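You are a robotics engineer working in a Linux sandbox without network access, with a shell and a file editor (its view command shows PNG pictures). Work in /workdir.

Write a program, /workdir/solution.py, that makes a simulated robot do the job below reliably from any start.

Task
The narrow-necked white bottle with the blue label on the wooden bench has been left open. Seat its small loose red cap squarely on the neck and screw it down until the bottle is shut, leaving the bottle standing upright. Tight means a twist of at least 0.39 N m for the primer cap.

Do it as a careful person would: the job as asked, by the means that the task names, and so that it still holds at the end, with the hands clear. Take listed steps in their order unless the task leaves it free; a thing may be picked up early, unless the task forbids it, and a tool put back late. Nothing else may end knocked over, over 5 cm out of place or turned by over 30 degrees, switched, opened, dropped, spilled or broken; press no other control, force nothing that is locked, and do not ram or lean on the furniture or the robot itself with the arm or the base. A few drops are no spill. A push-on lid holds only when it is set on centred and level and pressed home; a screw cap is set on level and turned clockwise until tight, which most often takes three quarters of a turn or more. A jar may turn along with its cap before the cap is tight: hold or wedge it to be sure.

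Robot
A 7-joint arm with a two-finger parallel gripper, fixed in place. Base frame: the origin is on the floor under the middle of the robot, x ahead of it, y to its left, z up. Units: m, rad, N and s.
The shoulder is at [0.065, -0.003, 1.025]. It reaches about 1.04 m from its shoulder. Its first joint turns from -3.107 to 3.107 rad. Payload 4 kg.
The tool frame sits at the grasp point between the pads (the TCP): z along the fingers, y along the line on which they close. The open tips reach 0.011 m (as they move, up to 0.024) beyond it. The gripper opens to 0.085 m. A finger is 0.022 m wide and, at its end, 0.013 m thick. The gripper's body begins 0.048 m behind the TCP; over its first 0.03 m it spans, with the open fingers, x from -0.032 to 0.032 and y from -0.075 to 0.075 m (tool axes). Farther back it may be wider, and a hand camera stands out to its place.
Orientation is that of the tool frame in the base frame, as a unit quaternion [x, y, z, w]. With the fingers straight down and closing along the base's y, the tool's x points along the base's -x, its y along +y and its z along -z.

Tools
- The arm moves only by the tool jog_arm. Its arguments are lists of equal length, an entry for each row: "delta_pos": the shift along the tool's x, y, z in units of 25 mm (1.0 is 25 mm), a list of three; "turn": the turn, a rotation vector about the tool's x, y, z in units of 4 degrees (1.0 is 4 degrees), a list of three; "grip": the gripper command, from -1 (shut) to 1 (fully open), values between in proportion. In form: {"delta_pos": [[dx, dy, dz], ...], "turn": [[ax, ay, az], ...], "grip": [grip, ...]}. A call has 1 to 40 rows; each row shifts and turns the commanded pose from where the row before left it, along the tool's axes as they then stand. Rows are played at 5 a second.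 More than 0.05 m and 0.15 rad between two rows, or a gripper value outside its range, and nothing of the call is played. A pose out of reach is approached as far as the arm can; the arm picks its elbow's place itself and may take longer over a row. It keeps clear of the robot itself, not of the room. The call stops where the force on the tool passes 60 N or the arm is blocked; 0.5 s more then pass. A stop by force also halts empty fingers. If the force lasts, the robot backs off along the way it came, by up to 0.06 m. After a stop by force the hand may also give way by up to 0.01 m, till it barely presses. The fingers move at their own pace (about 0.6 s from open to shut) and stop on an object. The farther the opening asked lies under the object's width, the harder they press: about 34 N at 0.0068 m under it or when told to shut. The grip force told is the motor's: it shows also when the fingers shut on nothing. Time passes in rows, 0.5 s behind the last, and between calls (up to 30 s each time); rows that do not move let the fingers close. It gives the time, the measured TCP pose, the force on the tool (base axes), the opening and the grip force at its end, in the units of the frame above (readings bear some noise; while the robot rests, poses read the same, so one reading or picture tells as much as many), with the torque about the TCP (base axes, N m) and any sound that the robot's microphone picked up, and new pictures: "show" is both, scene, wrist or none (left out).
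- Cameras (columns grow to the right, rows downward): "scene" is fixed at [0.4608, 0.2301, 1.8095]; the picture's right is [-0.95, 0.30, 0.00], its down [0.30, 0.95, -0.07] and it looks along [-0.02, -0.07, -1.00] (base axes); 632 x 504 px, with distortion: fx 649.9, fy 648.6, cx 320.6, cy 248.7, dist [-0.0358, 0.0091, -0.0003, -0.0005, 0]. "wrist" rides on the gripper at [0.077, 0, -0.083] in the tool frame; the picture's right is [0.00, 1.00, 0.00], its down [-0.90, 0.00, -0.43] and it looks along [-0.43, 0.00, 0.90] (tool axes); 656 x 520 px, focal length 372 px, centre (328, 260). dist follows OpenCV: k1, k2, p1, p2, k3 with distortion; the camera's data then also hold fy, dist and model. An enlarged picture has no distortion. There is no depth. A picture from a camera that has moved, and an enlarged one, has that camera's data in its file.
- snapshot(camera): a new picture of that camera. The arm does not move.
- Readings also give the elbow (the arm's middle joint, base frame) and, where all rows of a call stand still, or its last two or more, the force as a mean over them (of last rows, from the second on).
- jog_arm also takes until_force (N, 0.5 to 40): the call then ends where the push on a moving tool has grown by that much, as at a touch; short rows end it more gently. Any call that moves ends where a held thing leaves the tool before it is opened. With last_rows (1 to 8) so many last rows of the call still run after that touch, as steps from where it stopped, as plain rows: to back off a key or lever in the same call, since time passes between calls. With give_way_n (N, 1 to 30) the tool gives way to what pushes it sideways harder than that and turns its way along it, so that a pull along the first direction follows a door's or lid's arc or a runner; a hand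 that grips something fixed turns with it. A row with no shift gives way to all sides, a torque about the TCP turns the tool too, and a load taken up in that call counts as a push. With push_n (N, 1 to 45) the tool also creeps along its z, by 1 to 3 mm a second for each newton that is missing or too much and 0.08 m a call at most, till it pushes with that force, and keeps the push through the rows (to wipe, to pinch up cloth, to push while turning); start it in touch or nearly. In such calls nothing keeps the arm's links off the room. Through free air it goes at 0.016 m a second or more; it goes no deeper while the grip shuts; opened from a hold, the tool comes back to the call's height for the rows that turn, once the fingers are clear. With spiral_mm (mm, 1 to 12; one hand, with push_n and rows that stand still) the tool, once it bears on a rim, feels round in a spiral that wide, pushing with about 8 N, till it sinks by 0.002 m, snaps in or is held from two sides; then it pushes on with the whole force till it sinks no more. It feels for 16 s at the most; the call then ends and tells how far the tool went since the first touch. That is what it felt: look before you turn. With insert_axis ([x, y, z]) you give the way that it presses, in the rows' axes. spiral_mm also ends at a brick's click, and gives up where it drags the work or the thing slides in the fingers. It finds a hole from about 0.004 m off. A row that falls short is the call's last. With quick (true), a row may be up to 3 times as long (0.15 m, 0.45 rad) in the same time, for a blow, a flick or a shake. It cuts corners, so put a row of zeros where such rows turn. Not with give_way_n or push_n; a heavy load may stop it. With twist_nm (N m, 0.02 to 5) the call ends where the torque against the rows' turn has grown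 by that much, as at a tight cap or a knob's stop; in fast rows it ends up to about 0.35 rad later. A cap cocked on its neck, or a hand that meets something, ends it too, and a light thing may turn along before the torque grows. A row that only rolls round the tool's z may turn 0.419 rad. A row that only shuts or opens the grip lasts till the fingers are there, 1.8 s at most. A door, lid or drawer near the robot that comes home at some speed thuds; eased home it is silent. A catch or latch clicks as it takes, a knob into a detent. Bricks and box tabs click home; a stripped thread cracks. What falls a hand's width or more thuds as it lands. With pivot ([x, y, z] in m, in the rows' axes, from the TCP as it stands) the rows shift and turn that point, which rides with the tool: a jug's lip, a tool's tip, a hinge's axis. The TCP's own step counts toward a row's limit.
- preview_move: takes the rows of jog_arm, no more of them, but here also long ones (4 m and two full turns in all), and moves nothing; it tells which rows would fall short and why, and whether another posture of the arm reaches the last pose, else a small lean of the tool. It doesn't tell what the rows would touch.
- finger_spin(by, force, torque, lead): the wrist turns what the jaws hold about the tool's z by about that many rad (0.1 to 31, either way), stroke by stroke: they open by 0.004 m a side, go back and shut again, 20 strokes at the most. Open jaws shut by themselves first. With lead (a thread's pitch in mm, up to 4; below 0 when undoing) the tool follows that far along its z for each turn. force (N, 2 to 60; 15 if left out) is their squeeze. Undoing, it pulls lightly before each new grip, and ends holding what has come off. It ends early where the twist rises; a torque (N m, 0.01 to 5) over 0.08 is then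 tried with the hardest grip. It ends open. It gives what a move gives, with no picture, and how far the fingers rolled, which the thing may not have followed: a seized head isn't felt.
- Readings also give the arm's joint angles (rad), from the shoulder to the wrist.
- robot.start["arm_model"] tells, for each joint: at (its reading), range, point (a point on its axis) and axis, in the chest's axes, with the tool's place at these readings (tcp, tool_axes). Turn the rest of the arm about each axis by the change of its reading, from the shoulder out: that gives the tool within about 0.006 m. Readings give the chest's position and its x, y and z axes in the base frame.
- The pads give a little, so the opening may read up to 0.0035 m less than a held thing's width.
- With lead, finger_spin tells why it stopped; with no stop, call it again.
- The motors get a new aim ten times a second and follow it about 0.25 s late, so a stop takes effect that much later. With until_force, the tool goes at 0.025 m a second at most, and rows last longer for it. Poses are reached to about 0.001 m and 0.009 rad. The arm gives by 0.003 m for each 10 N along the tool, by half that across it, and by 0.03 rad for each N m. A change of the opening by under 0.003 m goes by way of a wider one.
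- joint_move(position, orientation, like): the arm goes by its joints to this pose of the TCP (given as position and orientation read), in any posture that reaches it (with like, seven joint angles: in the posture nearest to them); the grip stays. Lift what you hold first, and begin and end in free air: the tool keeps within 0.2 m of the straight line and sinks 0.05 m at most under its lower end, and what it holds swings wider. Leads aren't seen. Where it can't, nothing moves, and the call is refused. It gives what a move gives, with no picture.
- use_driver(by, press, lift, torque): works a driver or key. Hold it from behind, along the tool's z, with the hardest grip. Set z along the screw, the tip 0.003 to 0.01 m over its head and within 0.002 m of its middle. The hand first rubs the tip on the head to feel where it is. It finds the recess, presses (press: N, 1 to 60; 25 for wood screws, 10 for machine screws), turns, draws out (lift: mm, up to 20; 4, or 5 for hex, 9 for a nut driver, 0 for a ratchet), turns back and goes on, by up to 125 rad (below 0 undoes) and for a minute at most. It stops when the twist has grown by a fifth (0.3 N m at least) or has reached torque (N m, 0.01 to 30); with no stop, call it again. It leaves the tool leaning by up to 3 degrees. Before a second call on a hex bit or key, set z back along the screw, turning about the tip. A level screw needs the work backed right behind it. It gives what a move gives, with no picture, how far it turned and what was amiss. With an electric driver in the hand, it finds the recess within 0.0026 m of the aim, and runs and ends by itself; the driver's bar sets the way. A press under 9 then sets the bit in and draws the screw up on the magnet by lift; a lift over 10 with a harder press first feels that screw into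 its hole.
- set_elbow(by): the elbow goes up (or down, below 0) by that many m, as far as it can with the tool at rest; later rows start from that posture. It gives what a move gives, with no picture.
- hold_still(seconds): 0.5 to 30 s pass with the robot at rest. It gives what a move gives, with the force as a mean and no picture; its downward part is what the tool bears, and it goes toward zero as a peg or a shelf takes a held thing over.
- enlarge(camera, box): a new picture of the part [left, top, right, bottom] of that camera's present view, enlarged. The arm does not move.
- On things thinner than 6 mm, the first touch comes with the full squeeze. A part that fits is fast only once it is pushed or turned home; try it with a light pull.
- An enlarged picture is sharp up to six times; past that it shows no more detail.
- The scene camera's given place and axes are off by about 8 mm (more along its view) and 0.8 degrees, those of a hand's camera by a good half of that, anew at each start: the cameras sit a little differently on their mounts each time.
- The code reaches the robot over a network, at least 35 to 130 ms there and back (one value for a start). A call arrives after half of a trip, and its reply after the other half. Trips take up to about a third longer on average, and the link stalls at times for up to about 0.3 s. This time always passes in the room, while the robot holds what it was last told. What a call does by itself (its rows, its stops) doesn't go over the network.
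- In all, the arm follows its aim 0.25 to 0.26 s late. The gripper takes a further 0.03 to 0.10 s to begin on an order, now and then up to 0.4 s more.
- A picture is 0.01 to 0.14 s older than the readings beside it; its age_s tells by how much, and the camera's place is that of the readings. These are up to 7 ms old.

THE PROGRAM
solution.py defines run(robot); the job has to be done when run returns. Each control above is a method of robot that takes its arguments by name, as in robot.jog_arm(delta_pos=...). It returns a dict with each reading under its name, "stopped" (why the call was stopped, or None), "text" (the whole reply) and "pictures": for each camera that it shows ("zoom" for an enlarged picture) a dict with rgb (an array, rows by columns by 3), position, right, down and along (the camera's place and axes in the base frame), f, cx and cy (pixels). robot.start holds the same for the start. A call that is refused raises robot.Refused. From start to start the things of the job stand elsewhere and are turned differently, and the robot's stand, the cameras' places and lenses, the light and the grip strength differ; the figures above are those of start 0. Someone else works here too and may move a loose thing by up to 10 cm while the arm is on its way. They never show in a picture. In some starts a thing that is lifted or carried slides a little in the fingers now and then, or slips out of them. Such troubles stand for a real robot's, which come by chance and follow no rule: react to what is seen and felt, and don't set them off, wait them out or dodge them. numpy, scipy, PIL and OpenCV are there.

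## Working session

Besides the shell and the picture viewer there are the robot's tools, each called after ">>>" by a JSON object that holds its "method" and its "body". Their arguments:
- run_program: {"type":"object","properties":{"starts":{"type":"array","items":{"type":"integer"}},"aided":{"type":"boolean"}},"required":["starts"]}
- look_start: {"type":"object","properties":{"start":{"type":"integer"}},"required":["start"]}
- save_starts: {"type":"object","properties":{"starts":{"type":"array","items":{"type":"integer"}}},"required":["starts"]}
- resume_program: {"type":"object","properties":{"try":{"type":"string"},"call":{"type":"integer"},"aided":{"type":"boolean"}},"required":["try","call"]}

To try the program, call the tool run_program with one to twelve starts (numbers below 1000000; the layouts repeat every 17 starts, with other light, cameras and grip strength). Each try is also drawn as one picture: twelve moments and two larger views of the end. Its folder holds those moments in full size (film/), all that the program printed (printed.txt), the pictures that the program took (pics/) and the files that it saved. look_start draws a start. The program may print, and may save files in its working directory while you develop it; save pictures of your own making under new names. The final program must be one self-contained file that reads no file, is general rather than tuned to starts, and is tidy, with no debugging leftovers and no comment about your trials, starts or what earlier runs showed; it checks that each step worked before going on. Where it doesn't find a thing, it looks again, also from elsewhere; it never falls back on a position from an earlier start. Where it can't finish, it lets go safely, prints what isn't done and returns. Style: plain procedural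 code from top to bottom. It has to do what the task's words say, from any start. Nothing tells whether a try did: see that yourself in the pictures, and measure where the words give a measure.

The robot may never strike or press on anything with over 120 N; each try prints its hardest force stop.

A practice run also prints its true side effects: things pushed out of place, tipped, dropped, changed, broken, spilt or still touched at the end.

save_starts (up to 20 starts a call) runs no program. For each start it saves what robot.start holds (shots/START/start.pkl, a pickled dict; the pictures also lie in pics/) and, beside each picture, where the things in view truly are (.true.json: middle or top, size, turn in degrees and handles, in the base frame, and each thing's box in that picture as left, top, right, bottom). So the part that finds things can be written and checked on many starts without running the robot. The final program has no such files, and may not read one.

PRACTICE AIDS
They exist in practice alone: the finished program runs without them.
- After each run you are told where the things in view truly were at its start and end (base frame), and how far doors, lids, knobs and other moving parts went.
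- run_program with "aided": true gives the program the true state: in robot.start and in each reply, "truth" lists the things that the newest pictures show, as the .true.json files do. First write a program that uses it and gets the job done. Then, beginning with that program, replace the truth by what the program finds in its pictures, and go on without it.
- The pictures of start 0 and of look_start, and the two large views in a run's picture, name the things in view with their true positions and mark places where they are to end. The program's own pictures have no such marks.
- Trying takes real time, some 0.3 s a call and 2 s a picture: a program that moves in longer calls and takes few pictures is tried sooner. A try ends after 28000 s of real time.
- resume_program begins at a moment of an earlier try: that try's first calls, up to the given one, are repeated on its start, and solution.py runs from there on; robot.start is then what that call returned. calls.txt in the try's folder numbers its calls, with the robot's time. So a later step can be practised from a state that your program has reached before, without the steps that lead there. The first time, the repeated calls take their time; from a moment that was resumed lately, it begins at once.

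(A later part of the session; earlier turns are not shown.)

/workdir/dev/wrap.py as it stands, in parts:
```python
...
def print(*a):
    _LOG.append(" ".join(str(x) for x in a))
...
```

>>> {"method": "run_program", "body": {"starts": [1001,2002,3003,4004,5005,6006,7007,8008,9009,10010,11011,12012]}}

```text
start 1001: the program ran to its end; ended at 204 s after 127 calls; force stops 0; side effects: none; picture: runs/025_start1001/film.png
truly, at the start (base frame, m): primer bottle middle [0.47, 0.305, 0.934], turned -24.0 degrees; primer cap middle [0.551, 0.17, 0.858], turned -45.0 degrees
truly, at the end (base frame, m): primer bottle middle [0.471, 0.305, 0.934], turned -27.0 degrees; primer cap middle [0.471, 0.305, 1.014], turned 73.0 degrees; measuring beaker middle [0.457, 0.462, 0.897], turned -45.0 degrees; cement pot middle [0.587, 0.417, 0.875], turned -45.0 degrees; rubber stamp middle [0.657, 0.347, 0.889], turned -45.0 degrees; roughed shoe middle [0.826, 0.285, 0.998], turned -135.0 degrees
truly, parts that move: bench supply switch turns from 0 (shut) to 90 (open) degrees: 90 at the start, 90 to 90 on the way, 90 at the end; bench scale tare button slides from 0 (shut) to 2 (open) mm: -0 at the start, -0 to -0 on the way, -0 at the end
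Done: the cap is on and tight.

start 2002: the program ran to its end; ended at 159 s after 107 calls; force stops 0; side effects: none; picture: runs/025_start2002/film.png
truly, at the start (base frame, m): primer bottle middle [0.459, 0.229, 0.934], turned 39.0 degrees; right-foot shoe sole middle [0.2, 0.561, 0.86], turned -42.0 degrees; measuring beaker middle [0.318, 0.672, 0.897], turned -45.0 degrees; primer cap middle [0.551, 0.241, 0.858], turned -45.0 degrees
truly, at the end (base frame, m): primer bottle middle [0.459, 0.23, 0.934], turned 34.0 degrees; primer cap middle [0.459, 0.23, 1.014], turned 56.0 degrees; rubber stamp middle [0.657, 0.417, 0.889], turned -45.0 degrees; wiping rag middle [0.718, 0.178, 0.851]; cement pot middle [0.587, 0.488, 0.875], turned -45.0 degrees; roughed shoe middle [0.826, 0.355, 0.998], turned -135.0 degrees
truly, parts that move: bench supply switch turns from 0 (shut) to 90 (open) degrees: 90 at the start, 90 to 90 on the way, 90 at the end
Done: the cap is on and tight.

start 3003: the program ran to its end; ended at 171 s after 118 calls; force stops 0; side effects: none; picture: runs/025_start3003/film.png
truly, at the start (base frame, m): primer bottle middle [0.408, 0.26, 0.934], turned 38.0 degrees; primer cap middle [0.587, 0.205, 0.858], turned -45.0 degrees; cement pot middle [0.622, 0.453, 0.875], turned -45.0 degrees; rubber stamp middle [0.693, 0.382, 0.889], turned -45.0 degrees; right-foot shoe sole middle [0.236, 0.526, 0.86], turned -42.0 degrees
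truly, at the end (base frame, m): primer bottle middle [0.409, 0.261, 0.934], turned 35.0 degrees; primer cap middle [0.409, 0.261, 1.014], turned 70.0 degrees; cement pot middle [0.622, 0.453, 0.875], turned -45.0 degrees; rubber stamp middle [0.693, 0.382, 0.889], turned -45.0 degrees
truly, parts that move: bench supply switch turns from 0 (shut) to 90 (open) degrees: 90 at the start, 90 to 90 on the way, 90 at the end
Done: the cap is on and tight.

start 4004: the program ran to its end; ended at 193 s after 121 calls; force stops 0; side effects: none; picture: runs/025_start4004/film.png
truly, at the start (base frame, m): primer bottle middle [0.522, 0.338, 0.934], turned -144.0 degrees; primer cap middle [0.622, 0.17, 0.858], turned -45.0 degrees
truly, at the end (base frame, m): primer bottle middle [0.521, 0.339, 0.934], turned -149.0 degrees; primer cap middle [0.521, 0.339, 1.014], turned 73.0 degrees; cement pot middle [0.657, 0.417, 0.875], turned -45.0 degrees; rubber stamp middle [0.728, 0.347, 0.889], turned -45.0 degrees; roughed shoe middle [0.897, 0.285, 0.998], turned -135.0 degrees; bench scale tare button middle [0.544, 0.622, 0.869], slid to -0.0 (shut 0.0, open 0.002); measuring beaker middle [0.378, 0.612, 0.897], turned -45.0 degrees; right-foot shoe sole middle [0.271, 0.491, 0.86], turned -42.0 degrees; jar lid middle [0.806, 0.566, 0.924], turned -45.0 degrees
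truly, parts that move: bench scale tare button slides from 0 (shut) to 2 (open) mm: -0 at the start, -0 to -0 on the way, -0 at the end; activator dial turns from 0 (shut) to 180 (open) degrees: 0 at the start, 0 to 0 on the way, 0 at the end; bench supply switch turns from 0 (shut) to 90 (open) degrees: 90 at the start, 90 to 90 on the way, 90 at the end
Done: the cap is on and tight.

start 5005: the program ran to its end; ended at 192 s after 130 calls; force stops 0; side effects: none; picture: runs/025_start5005/film.png
truly, at the start (base frame, m): primer bottle middle [0.375, 0.297, 0.934], turned 97.0 degrees; right-foot shoe sole middle [0.2, 0.561, 0.86], turned -42.0 degrees
truly, at the end (base frame, m): primer bottle middle [0.377, 0.296, 0.934], turned 82.0 degrees; primer cap middle [0.377, 0.296, 1.014], turned 62.0 degrees; measuring beaker middle [0.384, 0.606, 0.897], turned -45.0 degrees; cement pot middle [0.587, 0.488, 0.875], turned -45.0 degrees; rubber stamp middle [0.658, 0.417, 0.889], turned -45.0 degrees
truly, parts that move: bench scale tare button slides from 0 (shut) to 2 (open) mm: -0 at the start, -0 to -0 on the way, -0 at the end
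Done: the cap is on and tight.

start 6006: the program ran to its end; ended at 170 s after 105 calls; force stops 0; side effects: none; picture: runs/025_start6006/film.png
truly, at the start (base frame, m): primer bottle middle [0.275, 0.334, 0.934], turned -136.0 degrees; right-foot shoe sole middle [0.165, 0.526, 0.86], turned -42.0 degrees; measuring beaker middle [0.419, 0.5, 0.897], turned -45.0 degrees
truly, at the end (base frame, m): primer bottle middle [0.276, 0.334, 0.934], turned -140.0 degrees; primer cap middle [0.276, 0.334, 1.014], turned 87.0 degrees; measuring beaker middle [0.419, 0.5, 0.897], turned -45.0 degrees; right-foot shoe sole middle [0.165, 0.526, 0.86], turned -42.0 degrees; cement pot middle [0.552, 0.453, 0.875], turned -45.0 degrees
truly, parts that move: bench scale tare button slides from 0 (shut) to 2 (open) mm: -0 at the start, -0 to -0 on the way, -0 at the end; activator dial turns from 0 (shut) to 180 (open) degrees: 0 at the start, 0 to 0 on the way, 0 at the end
Done: the cap is on and tight.

start 7007: the program ran to its end; ended at 171 s after 116 calls; force stops 0; side effects: none; picture: runs/025_start7007/film.png
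truly, at the start (base frame, m): primer bottle middle [0.479, 0.202, 0.934], turned 89.0 degrees; primer cap middle [0.622, 0.17, 0.858], turned -45.0 degrees
truly, at the end (base frame, m): primer bottle middle [0.478, 0.199, 0.934], turned 85.0 degrees; primer cap middle [0.478, 0.199, 1.014], turned 64.0 degrees; rubber stamp middle [0.728, 0.347, 0.889], turned -45.0 degrees; cement pot middle [0.657, 0.417, 0.875], turned -45.0 degrees
truly, parts that move: bench supply switch turns from 0 (shut) to 90 (open) degrees: 90 at the start, 90 to 90 on the way, 90 at the end; bench scale tare button slides from 0 (shut) to 2 (open) mm: -0 at the start, -0 to -0 on the way, -0 at the end
Done: the cap is on and tight.

start 8008: the program ran to its end; ended at 197 s after 138 calls; force stops 0; side effects: none; picture: runs/025_start8008/film.png
truly, at the start (base frame, m): primer bottle middle [0.46, 0.321, 0.934], turned -97.0 degrees; right-foot shoe sole middle [0.235, 0.526, 0.86], turned -42.0 degrees; measuring beaker middle [0.405, 0.585, 0.897], turned -45.0 degrees
truly, at the end (base frame, m): primer bottle middle [0.461, 0.321, 0.934], turned -106.0 degrees; primer cap middle [0.461, 0.321, 1.014], turned 68.0 degrees; cement pot middle [0.622, 0.453, 0.875], turned -45.0 degrees; rubber stamp middle [0.693, 0.382, 0.889], turned -45.0 degrees; measuring beaker middle [0.405, 0.585, 0.897], turned -45.0 degrees; roughed shoe middle [0.861, 0.32, 0.998], turned -135.0 degrees; right-foot shoe sole middle [0.235, 0.526, 0.86], turned -42.0 degrees
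Done: the cap is on and tight.

start 9009: the program ran to its end; ended at 250 s after 165 calls; force stops 0; side effects: none; picture: runs/025_start9009/film.png
truly, at the start (base frame, m): primer bottle middle [0.597, 0.372, 0.934], turned -21.0 degrees; primer cap middle [0.587, 0.276, 0.858], turned -45.0 degrees
truly, at the end (base frame, m): primer bottle middle [0.532, 0.332, 0.934], turned -28.0 degrees; primer cap middle [0.532, 0.332, 1.014], turned 59.0 degrees; rubber stamp middle [0.693, 0.453, 0.889], turned -45.0 degrees; roughed shoe middle [0.861, 0.391, 0.998], turned -135.0 degrees; cement pot middle [0.622, 0.524, 0.875], turned -45.0 degrees; measuring beaker middle [0.404, 0.588, 0.897], turned -45.0 degrees; wiping rag middle [0.754, 0.213, 0.851]
truly, parts that move: bench scale tare button slides from 0 (shut) to 2 (open) mm: -0 at the start, -0 to -0 on the way, -0 at the end
Done: the cap is on and tight.

start 10010: the program ran to its end; ended at 211 s after 140 calls; force stops 0; side effects: none; picture: runs/025_start10010/film.png
truly, at the start (base frame, m): primer bottle middle [0.346, 0.301, 0.934], turned 68.0 degrees; primer cap middle [0.551, 0.17, 0.858], turned -45.0 degrees
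truly, at the end (base frame, m): primer bottle middle [0.346, 0.301, 0.934], turned 60.0 degrees; primer cap middle [0.346, 0.301, 1.014], turned 75.0 degrees; right-foot shoe sole middle [0.2, 0.491, 0.86], turned -42.0 degrees; measuring beaker middle [0.327, 0.592, 0.897], turned -45.0 degrees; cement pot middle [0.587, 0.417, 0.875], turned -45.0 degrees; rubber stamp middle [0.657, 0.347, 0.889], turned -45.0 degrees
truly, parts that move: bench scale tare button slides from 0 (shut) to 2 (open) mm: -0 at the start, -0 to -0 on the way, -0 at the end; activator dial turns from 0 (shut) to 180 (open) degrees: 0 at the start, 0 to 0 on the way, 0 at the end
Done: the cap is on and tight.

start 11011: the program ran to its end; ended at 228 s after 134 calls; force stops 0; side effects: none; picture: runs/025_start11011/film.png
truly, at the start (base frame, m): primer bottle middle [0.335, 0.369, 0.934], turned -120.0 degrees; primer cap middle [0.516, 0.205, 0.858], turned -45.0 degrees
truly, at the end (base frame, m): primer bottle middle [0.334, 0.37, 0.934], turned -126.0 degrees; primer cap middle [0.334, 0.37, 1.014], turned 82.0 degrees; measuring beaker middle [0.391, 0.575, 0.897], turned -45.0 degrees; cement pot middle [0.551, 0.453, 0.875], turned -45.0 degrees; right-foot shoe sole middle [0.165, 0.526, 0.86], turned -42.0 degrees; rubber stamp middle [0.622, 0.382, 0.889], turned -45.0 degrees; bench scale tare button middle [0.437, 0.657, 0.869], slid to -0.0 (shut 0.0, open 0.002)
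truly, parts that move: bench scale tare button slides from 0 (shut) to 2 (open) mm: -0 at the start, -0 to -0 on the way, -0 at the end
Done: the cap is on and tight.

start 12012: the program ran to its end; ended at 156 s after 104 calls; force stops 0; side effects: none; picture: runs/025_start12012/film.png
truly, at the start (base frame, m): primer bottle middle [0.465, 0.219, 0.934], turned -84.0 degrees; right-foot shoe sole middle [0.2, 0.491, 0.86], turned -42.0 degrees
truly, at the end (base frame, m): primer bottle middle [0.464, 0.218, 0.934], turned -89.0 degrees; primer cap middle [0.464, 0.218, 1.014], turned 61.0 degrees; rubber stamp middle [0.657, 0.347, 0.889], turned -45.0 degrees; cement pot middle [0.587, 0.417, 0.875], turned -45.0 degrees; roughed shoe middle [0.826, 0.285, 0.998], turned -135.0 degrees; wiping rag middle [0.718, 0.107, 0.851]; measuring beaker middle [0.439, 0.552, 0.897], turned -45.0 degrees
truly, parts that move: bench scale tare button slides from 0 (shut) to 2 (open) mm: -0 at the start, -0 to -0 on the way, -0 at the end
Done: the cap is on and tight.
```

View /workdir/runs/025_start9009/film.png

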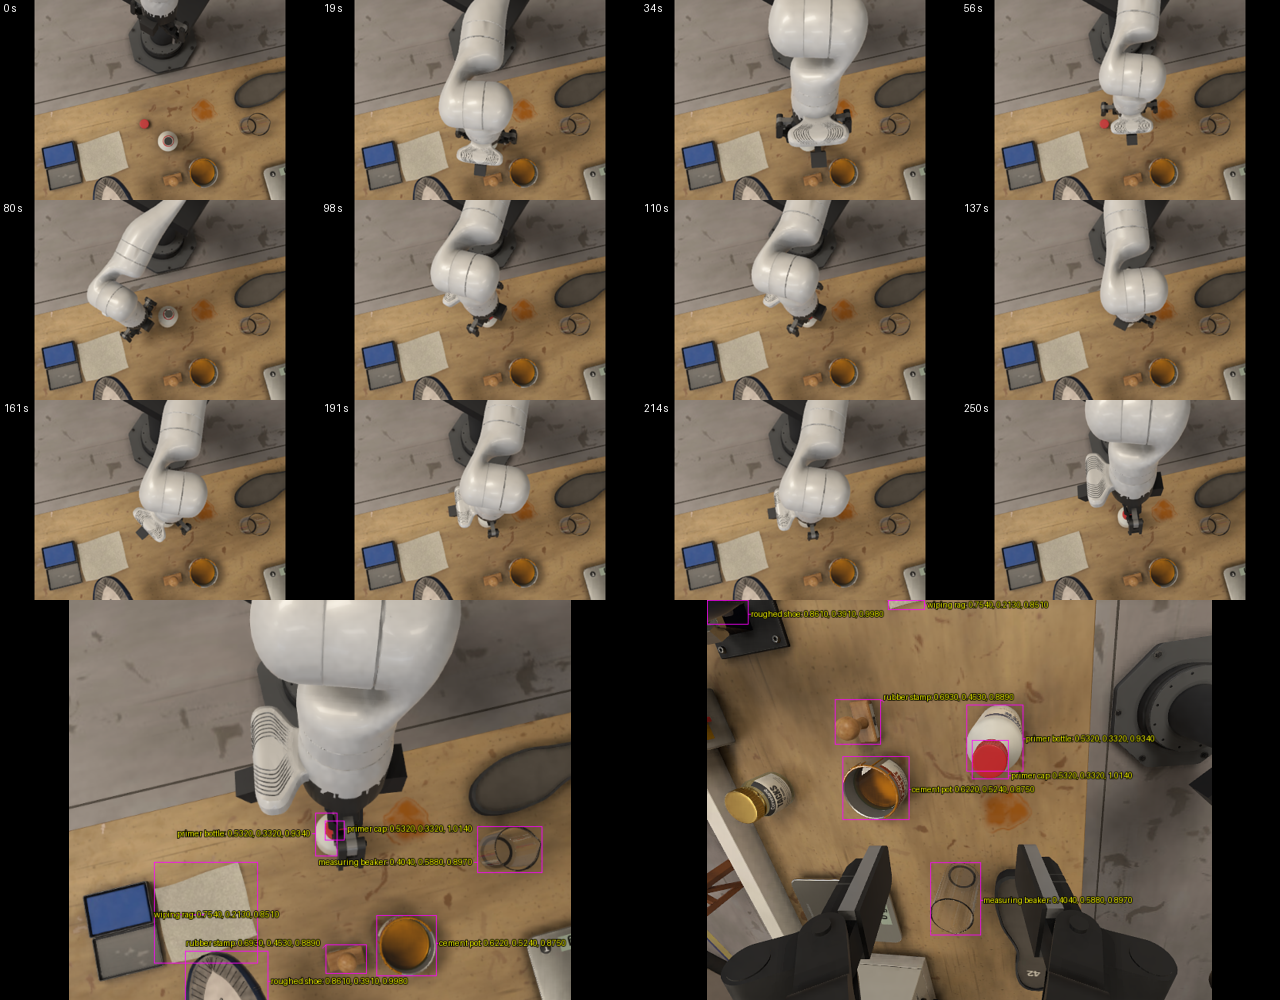

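```bash
cd /workdir && ls runs/025_start9009; tail -22 runs/025_start9009/calls.txt; python3 -c "
print([(s, s%17) for s in (1001, 2002, 3003, 4004, 5005, 6006, 7007, 8008, 9009, 10010, 11011, 12012, 13013,14014,15015,16016,17017,523411,77321,240017,861203,39958,612345,458001)])"
```

```text
calls.txt
film
film.png
pics
printed.txt
solution.py
144 219.2 s jog_arm
145 220.4 s jog_arm
146 222.6 s jog_arm
147 224.4 s jog_arm
148 226.2 s jog_arm
149 228.1 s jog_arm
150 229.9 s jog_arm
151 231.7 s jog_arm
152 233.1 s jog_arm
153 234.5 s jog_arm
154 235.9 s jog_arm
155 237.3 s jog_arm
156 238.7 s jog_arm
157 241.3 s jog_arm
158 242.4 s jog_arm
159 243.6 s jog_arm
160 245.0 s jog_arm
161 246.6 s jog_arm
162 246.8 s enlarge
163 248.4 s jog_arm
164 248.5 s enlarge
165 250.0 s jog_arm
[(1001, 15), (2002, 13), (3003, 11), (4004, 9), (5005, 7), (6006, 5), (7007, 3), (8008, 1), (9009, 16), (10010, 14), (11011, 12), (12012, 10), (13013, 8), (14014, 6), (15015, 4), (16016, 2), (17017, 0), (523411, 15), (77321, 5), (240017, 11), (861203, 0), (39958, 8), (612345, 5), (458001, 4)]
```

>>> {"method": "run_program", "body": {"starts": [13013,14014,15015,16016,17017,523411,77321,240017,861203,39958,612345,458001]}}

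```text
start 13013: the program ran to its end; ended at 220 s after 140 calls; force stops 0; side effects: none; picture: runs/026_start13013/film.png
truly, at the start (base frame, m): primer bottle middle [0.55, 0.238, 0.934], turned 70.0 degrees; primer cap middle [0.587, 0.135, 0.858], turned -45.0 degrees
truly, at the end (base frame, m): primer bottle middle [0.551, 0.237, 0.934], turned 63.0 degrees; primer cap middle [0.551, 0.237, 1.014], turned 61.0 degrees; rubber stamp middle [0.693, 0.311, 0.889], turned -45.0 degrees; cement pot middle [0.622, 0.382, 0.875], turned -45.0 degrees; roughed shoe middle [0.861, 0.249, 0.998], turned -135.0 degrees; measuring beaker middle [0.399, 0.442, 0.897], turned -45.0 degrees; wiping rag middle [0.754, 0.072, 0.851]
truly, parts that move: bench scale tare button slides from 0 (shut) to 2 (open) mm: -0 at the start, -0 to -0 on the way, -0 at the end; bench supply switch turns from 0 (shut) to 90 (open) degrees: 90 at the start, 90 to 90 on the way, 90 at the end
Done: the cap is on and tight.

start 14014: the program ran to its end; ended at 192 s after 120 calls; force stops 0; side effects: none; picture: runs/026_start14014/film.png
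truly, at the start (base frame, m): primer bottle middle [0.515, 0.299, 0.934], turned -45.0 degrees; primer cap middle [0.658, 0.205, 0.858], turned -45.0 degrees
truly, at the end (base frame, m): primer bottle middle [0.515, 0.299, 0.934], turned -49.0 degrees; primer cap middle [0.515, 0.299, 1.014], turned 67.0 degrees; cement pot middle [0.693, 0.453, 0.875], turned -45.0 degrees; rubber stamp middle [0.764, 0.382, 0.889], turned -45.0 degrees; measuring beaker middle [0.474, 0.586, 0.897], turned -45.0 degrees; right-foot shoe sole middle [0.306, 0.526, 0.86], turned -42.0 degrees
truly, parts that move: bench scale tare button slides from 0 (shut) to 2 (open) mm: -0 at the start, -0 to -0 on the way, -0 at the end; bench supply switch turns from 0 (shut) to 90 (open) degrees: 90 at the start, 90 to 90 on the way, 90 at the end
Done: the cap is on and tight.

start 15015: the program ran to its end; ended at 179 s after 120 calls; force stops 0; side effects: none; picture: runs/026_start15015/film.png
truly, at the start (base frame, m): primer bottle middle [0.513, 0.176, 0.934], turned -101.0 degrees
truly, at the end (base frame, m): primer bottle middle [0.514, 0.175, 0.934], turned -103.0 degrees; primer cap middle [0.514, 0.175, 1.014], turned 58.0 degrees; rubber stamp middle [0.728, 0.347, 0.889], turned -45.0 degrees; cement pot middle [0.657, 0.417, 0.875], turned -45.0 degrees; wiping rag middle [0.789, 0.107, 0.851]
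Done: the cap is on and tight.

start 16016: the program ran to its end; ended at 248 s after 161 calls; force stops 0; side effects: none; picture: runs/026_start16016/film.png
truly, at the start (base frame, m): primer bottle middle [0.389, 0.398, 0.934], turned 52.0 degrees; primer cap middle [0.551, 0.17, 0.858], turned -45.0 degrees
truly, at the end (base frame, m): primer bottle middle [0.39, 0.397, 0.934], turned 43.0 degrees; primer cap middle [0.39, 0.397, 1.014], turned 84.0 degrees; measuring beaker middle [0.436, 0.483, 0.897], turned -45.0 degrees; cement pot middle [0.587, 0.417, 0.875], turned -45.0 degrees; right-foot shoe sole middle [0.2, 0.491, 0.86], turned -42.0 degrees; bench scale tare button middle [0.473, 0.622, 0.869], slid to -0.0 (shut 0.0, open 0.002); rubber stamp middle [0.657, 0.347, 0.889], turned -45.0 degrees; activator dial middle [0.248, 0.744, 0.935], turned to 0.0 degrees (shut 0.0, open 180.0)
truly, parts that move: bench scale tare button slides from 0 (shut) to 2 (open) mm: -0 at the start, -0 to -0 on the way, -0 at the end; activator dial turns from 0 (shut) to 180 (open) degrees: 0 at the start, 0 to 0 on the way, 0 at the end
Done: the cap is on and tight.

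start 17017: the program ran to its end; ended at 191 s after 129 calls; force stops 0; side effects: none; picture: runs/026_start17017/film.png
truly, at the start (base frame, m): primer bottle middle [0.512, 0.235, 0.934], turned 42.0 degrees; primer cap middle [0.622, 0.241, 0.858], turned -45.0 degrees
truly, at the end (base frame, m): primer bottle middle [0.513, 0.234, 0.934], turned 25.0 degrees; primer cap middle [0.513, 0.234, 1.014], turned 44.0 degrees; measuring beaker middle [0.53, 0.53, 0.897], turned -45.0 degrees; rubber stamp middle [0.728, 0.417, 0.889], turned -45.0 degrees; cement pot middle [0.657, 0.488, 0.875], turned -45.0 degrees; wiping rag middle [0.789, 0.178, 0.851]; roughed shoe middle [0.897, 0.356, 0.998], turned -135.0 degrees
truly, parts that move: bench supply switch turns from 0 (shut) to 90 (open) degrees: 90 at the start, 90 to 90 on the way, 90 at the end
Done: the cap is on and tight.

start 523411: the program ran to its end; ended at 196 s after 136 calls; force stops 0; side effects: none; picture: runs/026_start523411/film.png
truly, at the start (base frame, m): primer bottle middle [0.47, 0.305, 0.934], turned -24.0 degrees
truly, at the end (base frame, m): primer bottle middle [0.471, 0.303, 0.934], turned -28.0 degrees; primer cap middle [0.471, 0.303, 1.014], turned 75.0 degrees; measuring beaker middle [0.457, 0.462, 0.897], turned -45.0 degrees; cement pot middle [0.587, 0.417, 0.875], turned -45.0 degrees; rubber stamp middle [0.657, 0.347, 0.889], turned -45.0 degrees; roughed shoe middle [0.826, 0.285, 0.998], turned -135.0 degrees
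truly, parts that move: bench scale tare button slides from 0 (shut) to 2 (open) mm: -0 at the start, -0 to -0 on the way, -0 at the end
Done: the cap is on and tight.

start 77321: the program ran to its end; ended at 177 s after 124 calls; force stops 0; side effects: none; picture: runs/026_start77321/film.png
truly, at the start (base frame, m): primer bottle middle [0.275, 0.335, 0.934], turned -136.0 degrees; right-foot shoe sole middle [0.165, 0.526, 0.86], turned -42.0 degrees
truly, at the end (base frame, m): primer bottle middle [0.275, 0.335, 0.934], turned -145.0 degrees; primer cap middle [0.275, 0.335, 1.014], turned 85.0 degrees; measuring beaker middle [0.419, 0.501, 0.897], turned -45.0 degrees; right-foot shoe sole middle [0.165, 0.526, 0.86], turned -42.0 degrees; cement pot middle [0.551, 0.453, 0.875], turned -45.0 degrees
truly, parts that move: bench supply switch turns from 0 (shut) to 90 (open) degrees: 90 at the start, 90 to 90 on the way, 90 at the end
Done: the cap is on and tight.

start 240017: the program ran to its end; ended at 241 s after 163 calls; force stops 0; side effects: none; picture: runs/026_start240017/film.png
truly, at the start (base frame, m): primer bottle middle [0.408, 0.26, 0.934], turned 38.0 degrees; primer cap middle [0.587, 0.205, 0.858], turned -45.0 degrees; wiping rag middle [0.754, 0.142, 0.851]
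truly, at the end (base frame, m): primer bottle middle [0.409, 0.257, 0.934], turned 26.0 degrees; primer cap middle [0.409, 0.257, 1.014], turned 62.0 degrees; cement pot middle [0.622, 0.453, 0.875], turned -45.0 degrees; rubber stamp middle [0.693, 0.382, 0.889], turned -45.0 degrees
truly, parts that move: bench supply switch turns from 0 (shut) to 90 (open) degrees: 90 at the start, 90 to 90 on the way, 90 at the end; bench scale tare button slides from 0 (shut) to 2 (open) mm: -0 at the start, -0 to -0 on the way, -0 at the end
Done: the cap is on and tight.

start 861203: the program ran to its end; ended at 178 s after 119 calls; force stops 0; side effects: none; picture: runs/026_start861203/film.png
truly, at the start (base frame, m): primer bottle middle [0.512, 0.235, 0.934], turned 42.0 degrees; primer cap middle [0.622, 0.241, 0.858], turned -45.0 degrees
truly, at the end (base frame, m): primer bottle middle [0.51, 0.236, 0.934], turned 38.0 degrees; primer cap middle [0.51, 0.236, 1.014], turned 59.0 degrees; measuring beaker middle [0.53, 0.53, 0.897], turned -45.0 degrees; rubber stamp middle [0.728, 0.417, 0.889], turned -45.0 degrees; cement pot middle [0.657, 0.488, 0.875], turned -45.0 degrees; wiping rag middle [0.789, 0.178, 0.851]
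Done: the cap is on and tight.

start 39958: the program ran to its end; ended at 161 s after 108 calls; force stops 0; side effects: none; picture: runs/026_start39958/film.png
truly, at the start (base frame, m): primer bottle middle [0.55, 0.238, 0.934], turned 70.0 degrees; measuring beaker middle [0.399, 0.442, 0.897], turned -45.0 degrees; right-foot shoe sole middle [0.235, 0.455, 0.86], turned -42.0 degrees; primer cap middle [0.587, 0.135, 0.858], turned -45.0 degrees; cement pot middle [0.622, 0.382, 0.875], turned -45.0 degrees; bench scale tare button middle [0.508, 0.586, 0.869], slid to -0.0 (shut 0.0, open 0.002)
truly, at the end (base frame, m): primer bottle middle [0.55, 0.237, 0.934], turned 67.0 degrees; primer cap middle [0.55, 0.237, 1.014], turned 66.0 degrees; rubber stamp middle [0.693, 0.311, 0.889], turned -45.0 degrees; cement pot middle [0.622, 0.382, 0.875], turned -45.0 degrees; roughed shoe middle [0.861, 0.249, 0.998], turned -135.0 degrees; measuring beaker middle [0.399, 0.442, 0.897], turned -45.0 degrees; wiping rag middle [0.754, 0.072, 0.851]
truly, parts that move: bench scale tare button slides from 0 (shut) to 2 (open) mm: -0 at the start, -0 to -0 on the way, -0 at the end; bench supply switch turns from 0 (shut) to 90 (open) degrees: 90 at the start, 90 to 90 on the way, 90 at the end
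Done: the cap is on and tight.

start 612345: the program ran to its end; ended at 182 s after 116 calls; force stops 0; side effects: none; picture: runs/026_start612345/film.png
truly, at the start (base frame, m): primer bottle middle [0.275, 0.335, 0.934], turned -136.0 degrees; right-foot shoe sole middle [0.165, 0.526, 0.86], turned -42.0 degrees; measuring beaker middle [0.419, 0.501, 0.897], turned -45.0 degrees
truly, at the end (base frame, m): primer bottle middle [0.275, 0.334, 0.934], turned -140.0 degrees; primer cap middle [0.275, 0.334, 1.014], turned 88.0 degrees; measuring beaker middle [0.419, 0.501, 0.897], turned -45.0 degrees; right-foot shoe sole middle [0.165, 0.526, 0.86], turned -42.0 degrees; cement pot middle [0.551, 0.453, 0.875], turned -45.0 degrees
truly, parts that move: bench supply switch turns from 0 (shut) to 90 (open) degrees: 90 at the start, 90 to 90 on the way, 90 at the end
Done: the cap is on and tight.

start 458001: the program ran to its end; ended at 183 s after 111 calls; force stops 0; side effects: none; picture: runs/026_start458001/film.png
truly, at the start (base frame, m): primer bottle middle [0.513, 0.176, 0.934], turned -101.0 degrees
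truly, at the end (base frame, m): primer bottle middle [0.514, 0.176, 0.934], turned -108.0 degrees; primer cap middle [0.514, 0.176, 1.014], turned 54.0 degrees; rubber stamp middle [0.728, 0.347, 0.889], turned -45.0 degrees; cement pot middle [0.657, 0.417, 0.875], turned -45.0 degrees; wiping rag middle [0.789, 0.107, 0.851]; roughed shoe middle [0.897, 0.285, 0.998], turned -135.0 degrees
truly, parts that move: bench supply switch turns from 0 (shut) to 90 (open) degrees: 90 at the start, 90 to 90 on the way, 90 at the end
Done: the cap is on and tight.
```

```bash
cd /workdir && python3 - <<'EOF'
import glob,cv2,numpy as np,os
tiles=[]
for d in sorted(glob.glob('runs/02[56]_*'),key=os.path.getmtime):
    calls=[l.split()[-1] for l in open(d+'/calls.txt') if l.strip() and l[0].isdigit()]
    seq=''.join({'snapshot':'S','enlarge':'e','joint_move':'J','hold_still':'h','set_elbow':'E'}.get(c,'.') for c in calls)
    import re
    print(d.split('start')[1].rjust(7), re.sub(r'\.{6,}',lambda m:f'[{len(m.group())}]',re.sub('h+','h',seq)))
    z=sorted(glob.glob(d+'/pics/*zoom.png'))[-2]
    t=cv2.resize(cv2.imread(z),(210,166)); cv2.putText(t,d.split('start')[1],(4,16),0,0.5,(0,255,255),1); tiles.append(t)
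cv2.imwrite('dev/final_caps.png',np.vstack([np.hstack(tiles[i:i+6]) for i in range(0,24,6)]))
EOF
md5sum solution.py runs/026_start458001/solution.py
```

```text
  12012 .JSe.e.e..e.e..e.e.J.Se.See.e[7]ee[18]e.e[20]e.e[18]e.e.
   6006 JSe.e.e..e.e..e.e..S.Se.Se.e.....ee[21]e.e[21]e.e[18]e.e.
   2002 .JSe.e.e..e.e..e.e.J.Se.See.e.....ee[17]e.e[26]e.e[18]e.e.
   1001 JS.S.S.Se.e.e..e.e..e.e..Se.See.e[7]ee[23]e.e[26]e.e[26]e.e.
   4004 .JS.S.S.Se.e.e..e.e..e.e..Se..Se.e.....ee[23]e.e[26]e.e[21]e.e.
   8008 .JSe.e.e..e.e..e.e.J.Se.Se.Se.e[10]ee[12]h.h[19]e.e[23]e.e[22]e.e.
   3003 .JSe.e.e..e.e..e.e..Se.Se.e[9]ee[23]e.e[26]e.e[21]e.e.
  10010 JSe.e.e..e.e..e.e..S.Se.Se.e[10]ee[22]e.e[21]e.e[21]e.e[23]e.e.
   7007 JSe.e.e..e.e..e.e..Se.See.e[7]ee[19]e.e[25]e.e[26]e.e.
   5005 JSe.e.e..e.e..e.e..Se.Se.e[6]ee[19]e.e[25]e.e[18]e.e[21]e.e.
   9009 .JS.Se.e.e..e.e..e.e..S.Se.e[15]Se.See..e[7]ee[21]e.e[26]e.e[20]e.e[24]e.e.
  11011 .JS.S.S.S.S.S.S.S.Se.e.e..e.e..e.e..S.Se.Se.e[10]ee[24]e.e[22]e.e[21]e.e.
  39958 .JSe.e.e..e.e..e.e..Se.See.e[7]ee[17]e.e[22]e.e[22]e.e.
 861203 .JSe.e.e..e.e..e.e.J.Se.See.e[10]ee[22]e.e[21]e.e[25]e.e.
  15015 JS.Se.e.e..e.e..e.e..Se.See.e[10]ee[23]e.e[23]e.e[23]e.e.
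  77321 JSe.e.e..e.e..e.e..S.Se.Se.e[9]ee[11]h.h[15]e.e[21]e.e[19]e.e.
  17017 .JSe.e.e..e.e..e.e.J.Se.See.e[7]ee[7]h.h[16]e.e[21]e.e[28]e.e.
 523411 .JS.S.S.S.S.S.S.Se.e.e..e.e..e.e..Se.See.e[10]ee[23]e.e[26]e.e[23]e.e.
  14014 .JS.S.S.Se.e.e..e.e..e.e..Se.Se.e[6]ee[19]e.e[26]e.e[24]e.e.
 612345 .ESe.e.e..e.e..e.e..S.Se.Se.e.....ee[23]e.e[21]e.e[25]e.e.
 458001 .JS.Se.e.e..e.e..e.e..Se.See.e.....ee[18]e.e[21]e.e[25]e.e.
  16016 .JS.S.S.S.S.S.S.S.S.Se.e.e..e.e..e.e.J.See.Se.Se.e[6]ee[22]e.e[26]e.e[22]e.e[20]e.e.
  13013 .JSe.e.e..e.e..e.e.J.Se.See.e.....ee[17]e.e[26]e.e[27]e.e[21]e.e.
 240017 .JSe.e.e..e.e..e.e..Se.Se.e[10]ee[13]h.h[22]e.e[24]e.e[20]e.e[23]e.e.
387e0e4c08bff9539a2df3e0b655f9a8  solution.py
387e0e4c08bff9539a2df3e0b655f9a8  runs/026_start458001/solution.py
```

View /workdir/dev/final_caps.png

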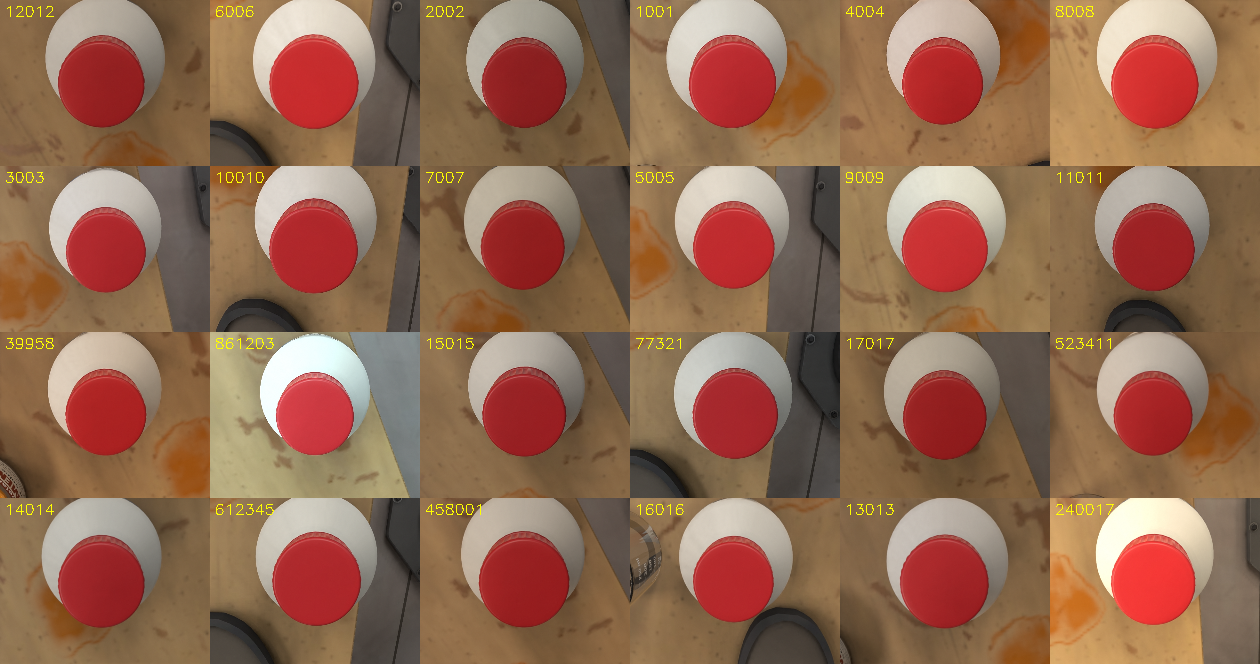

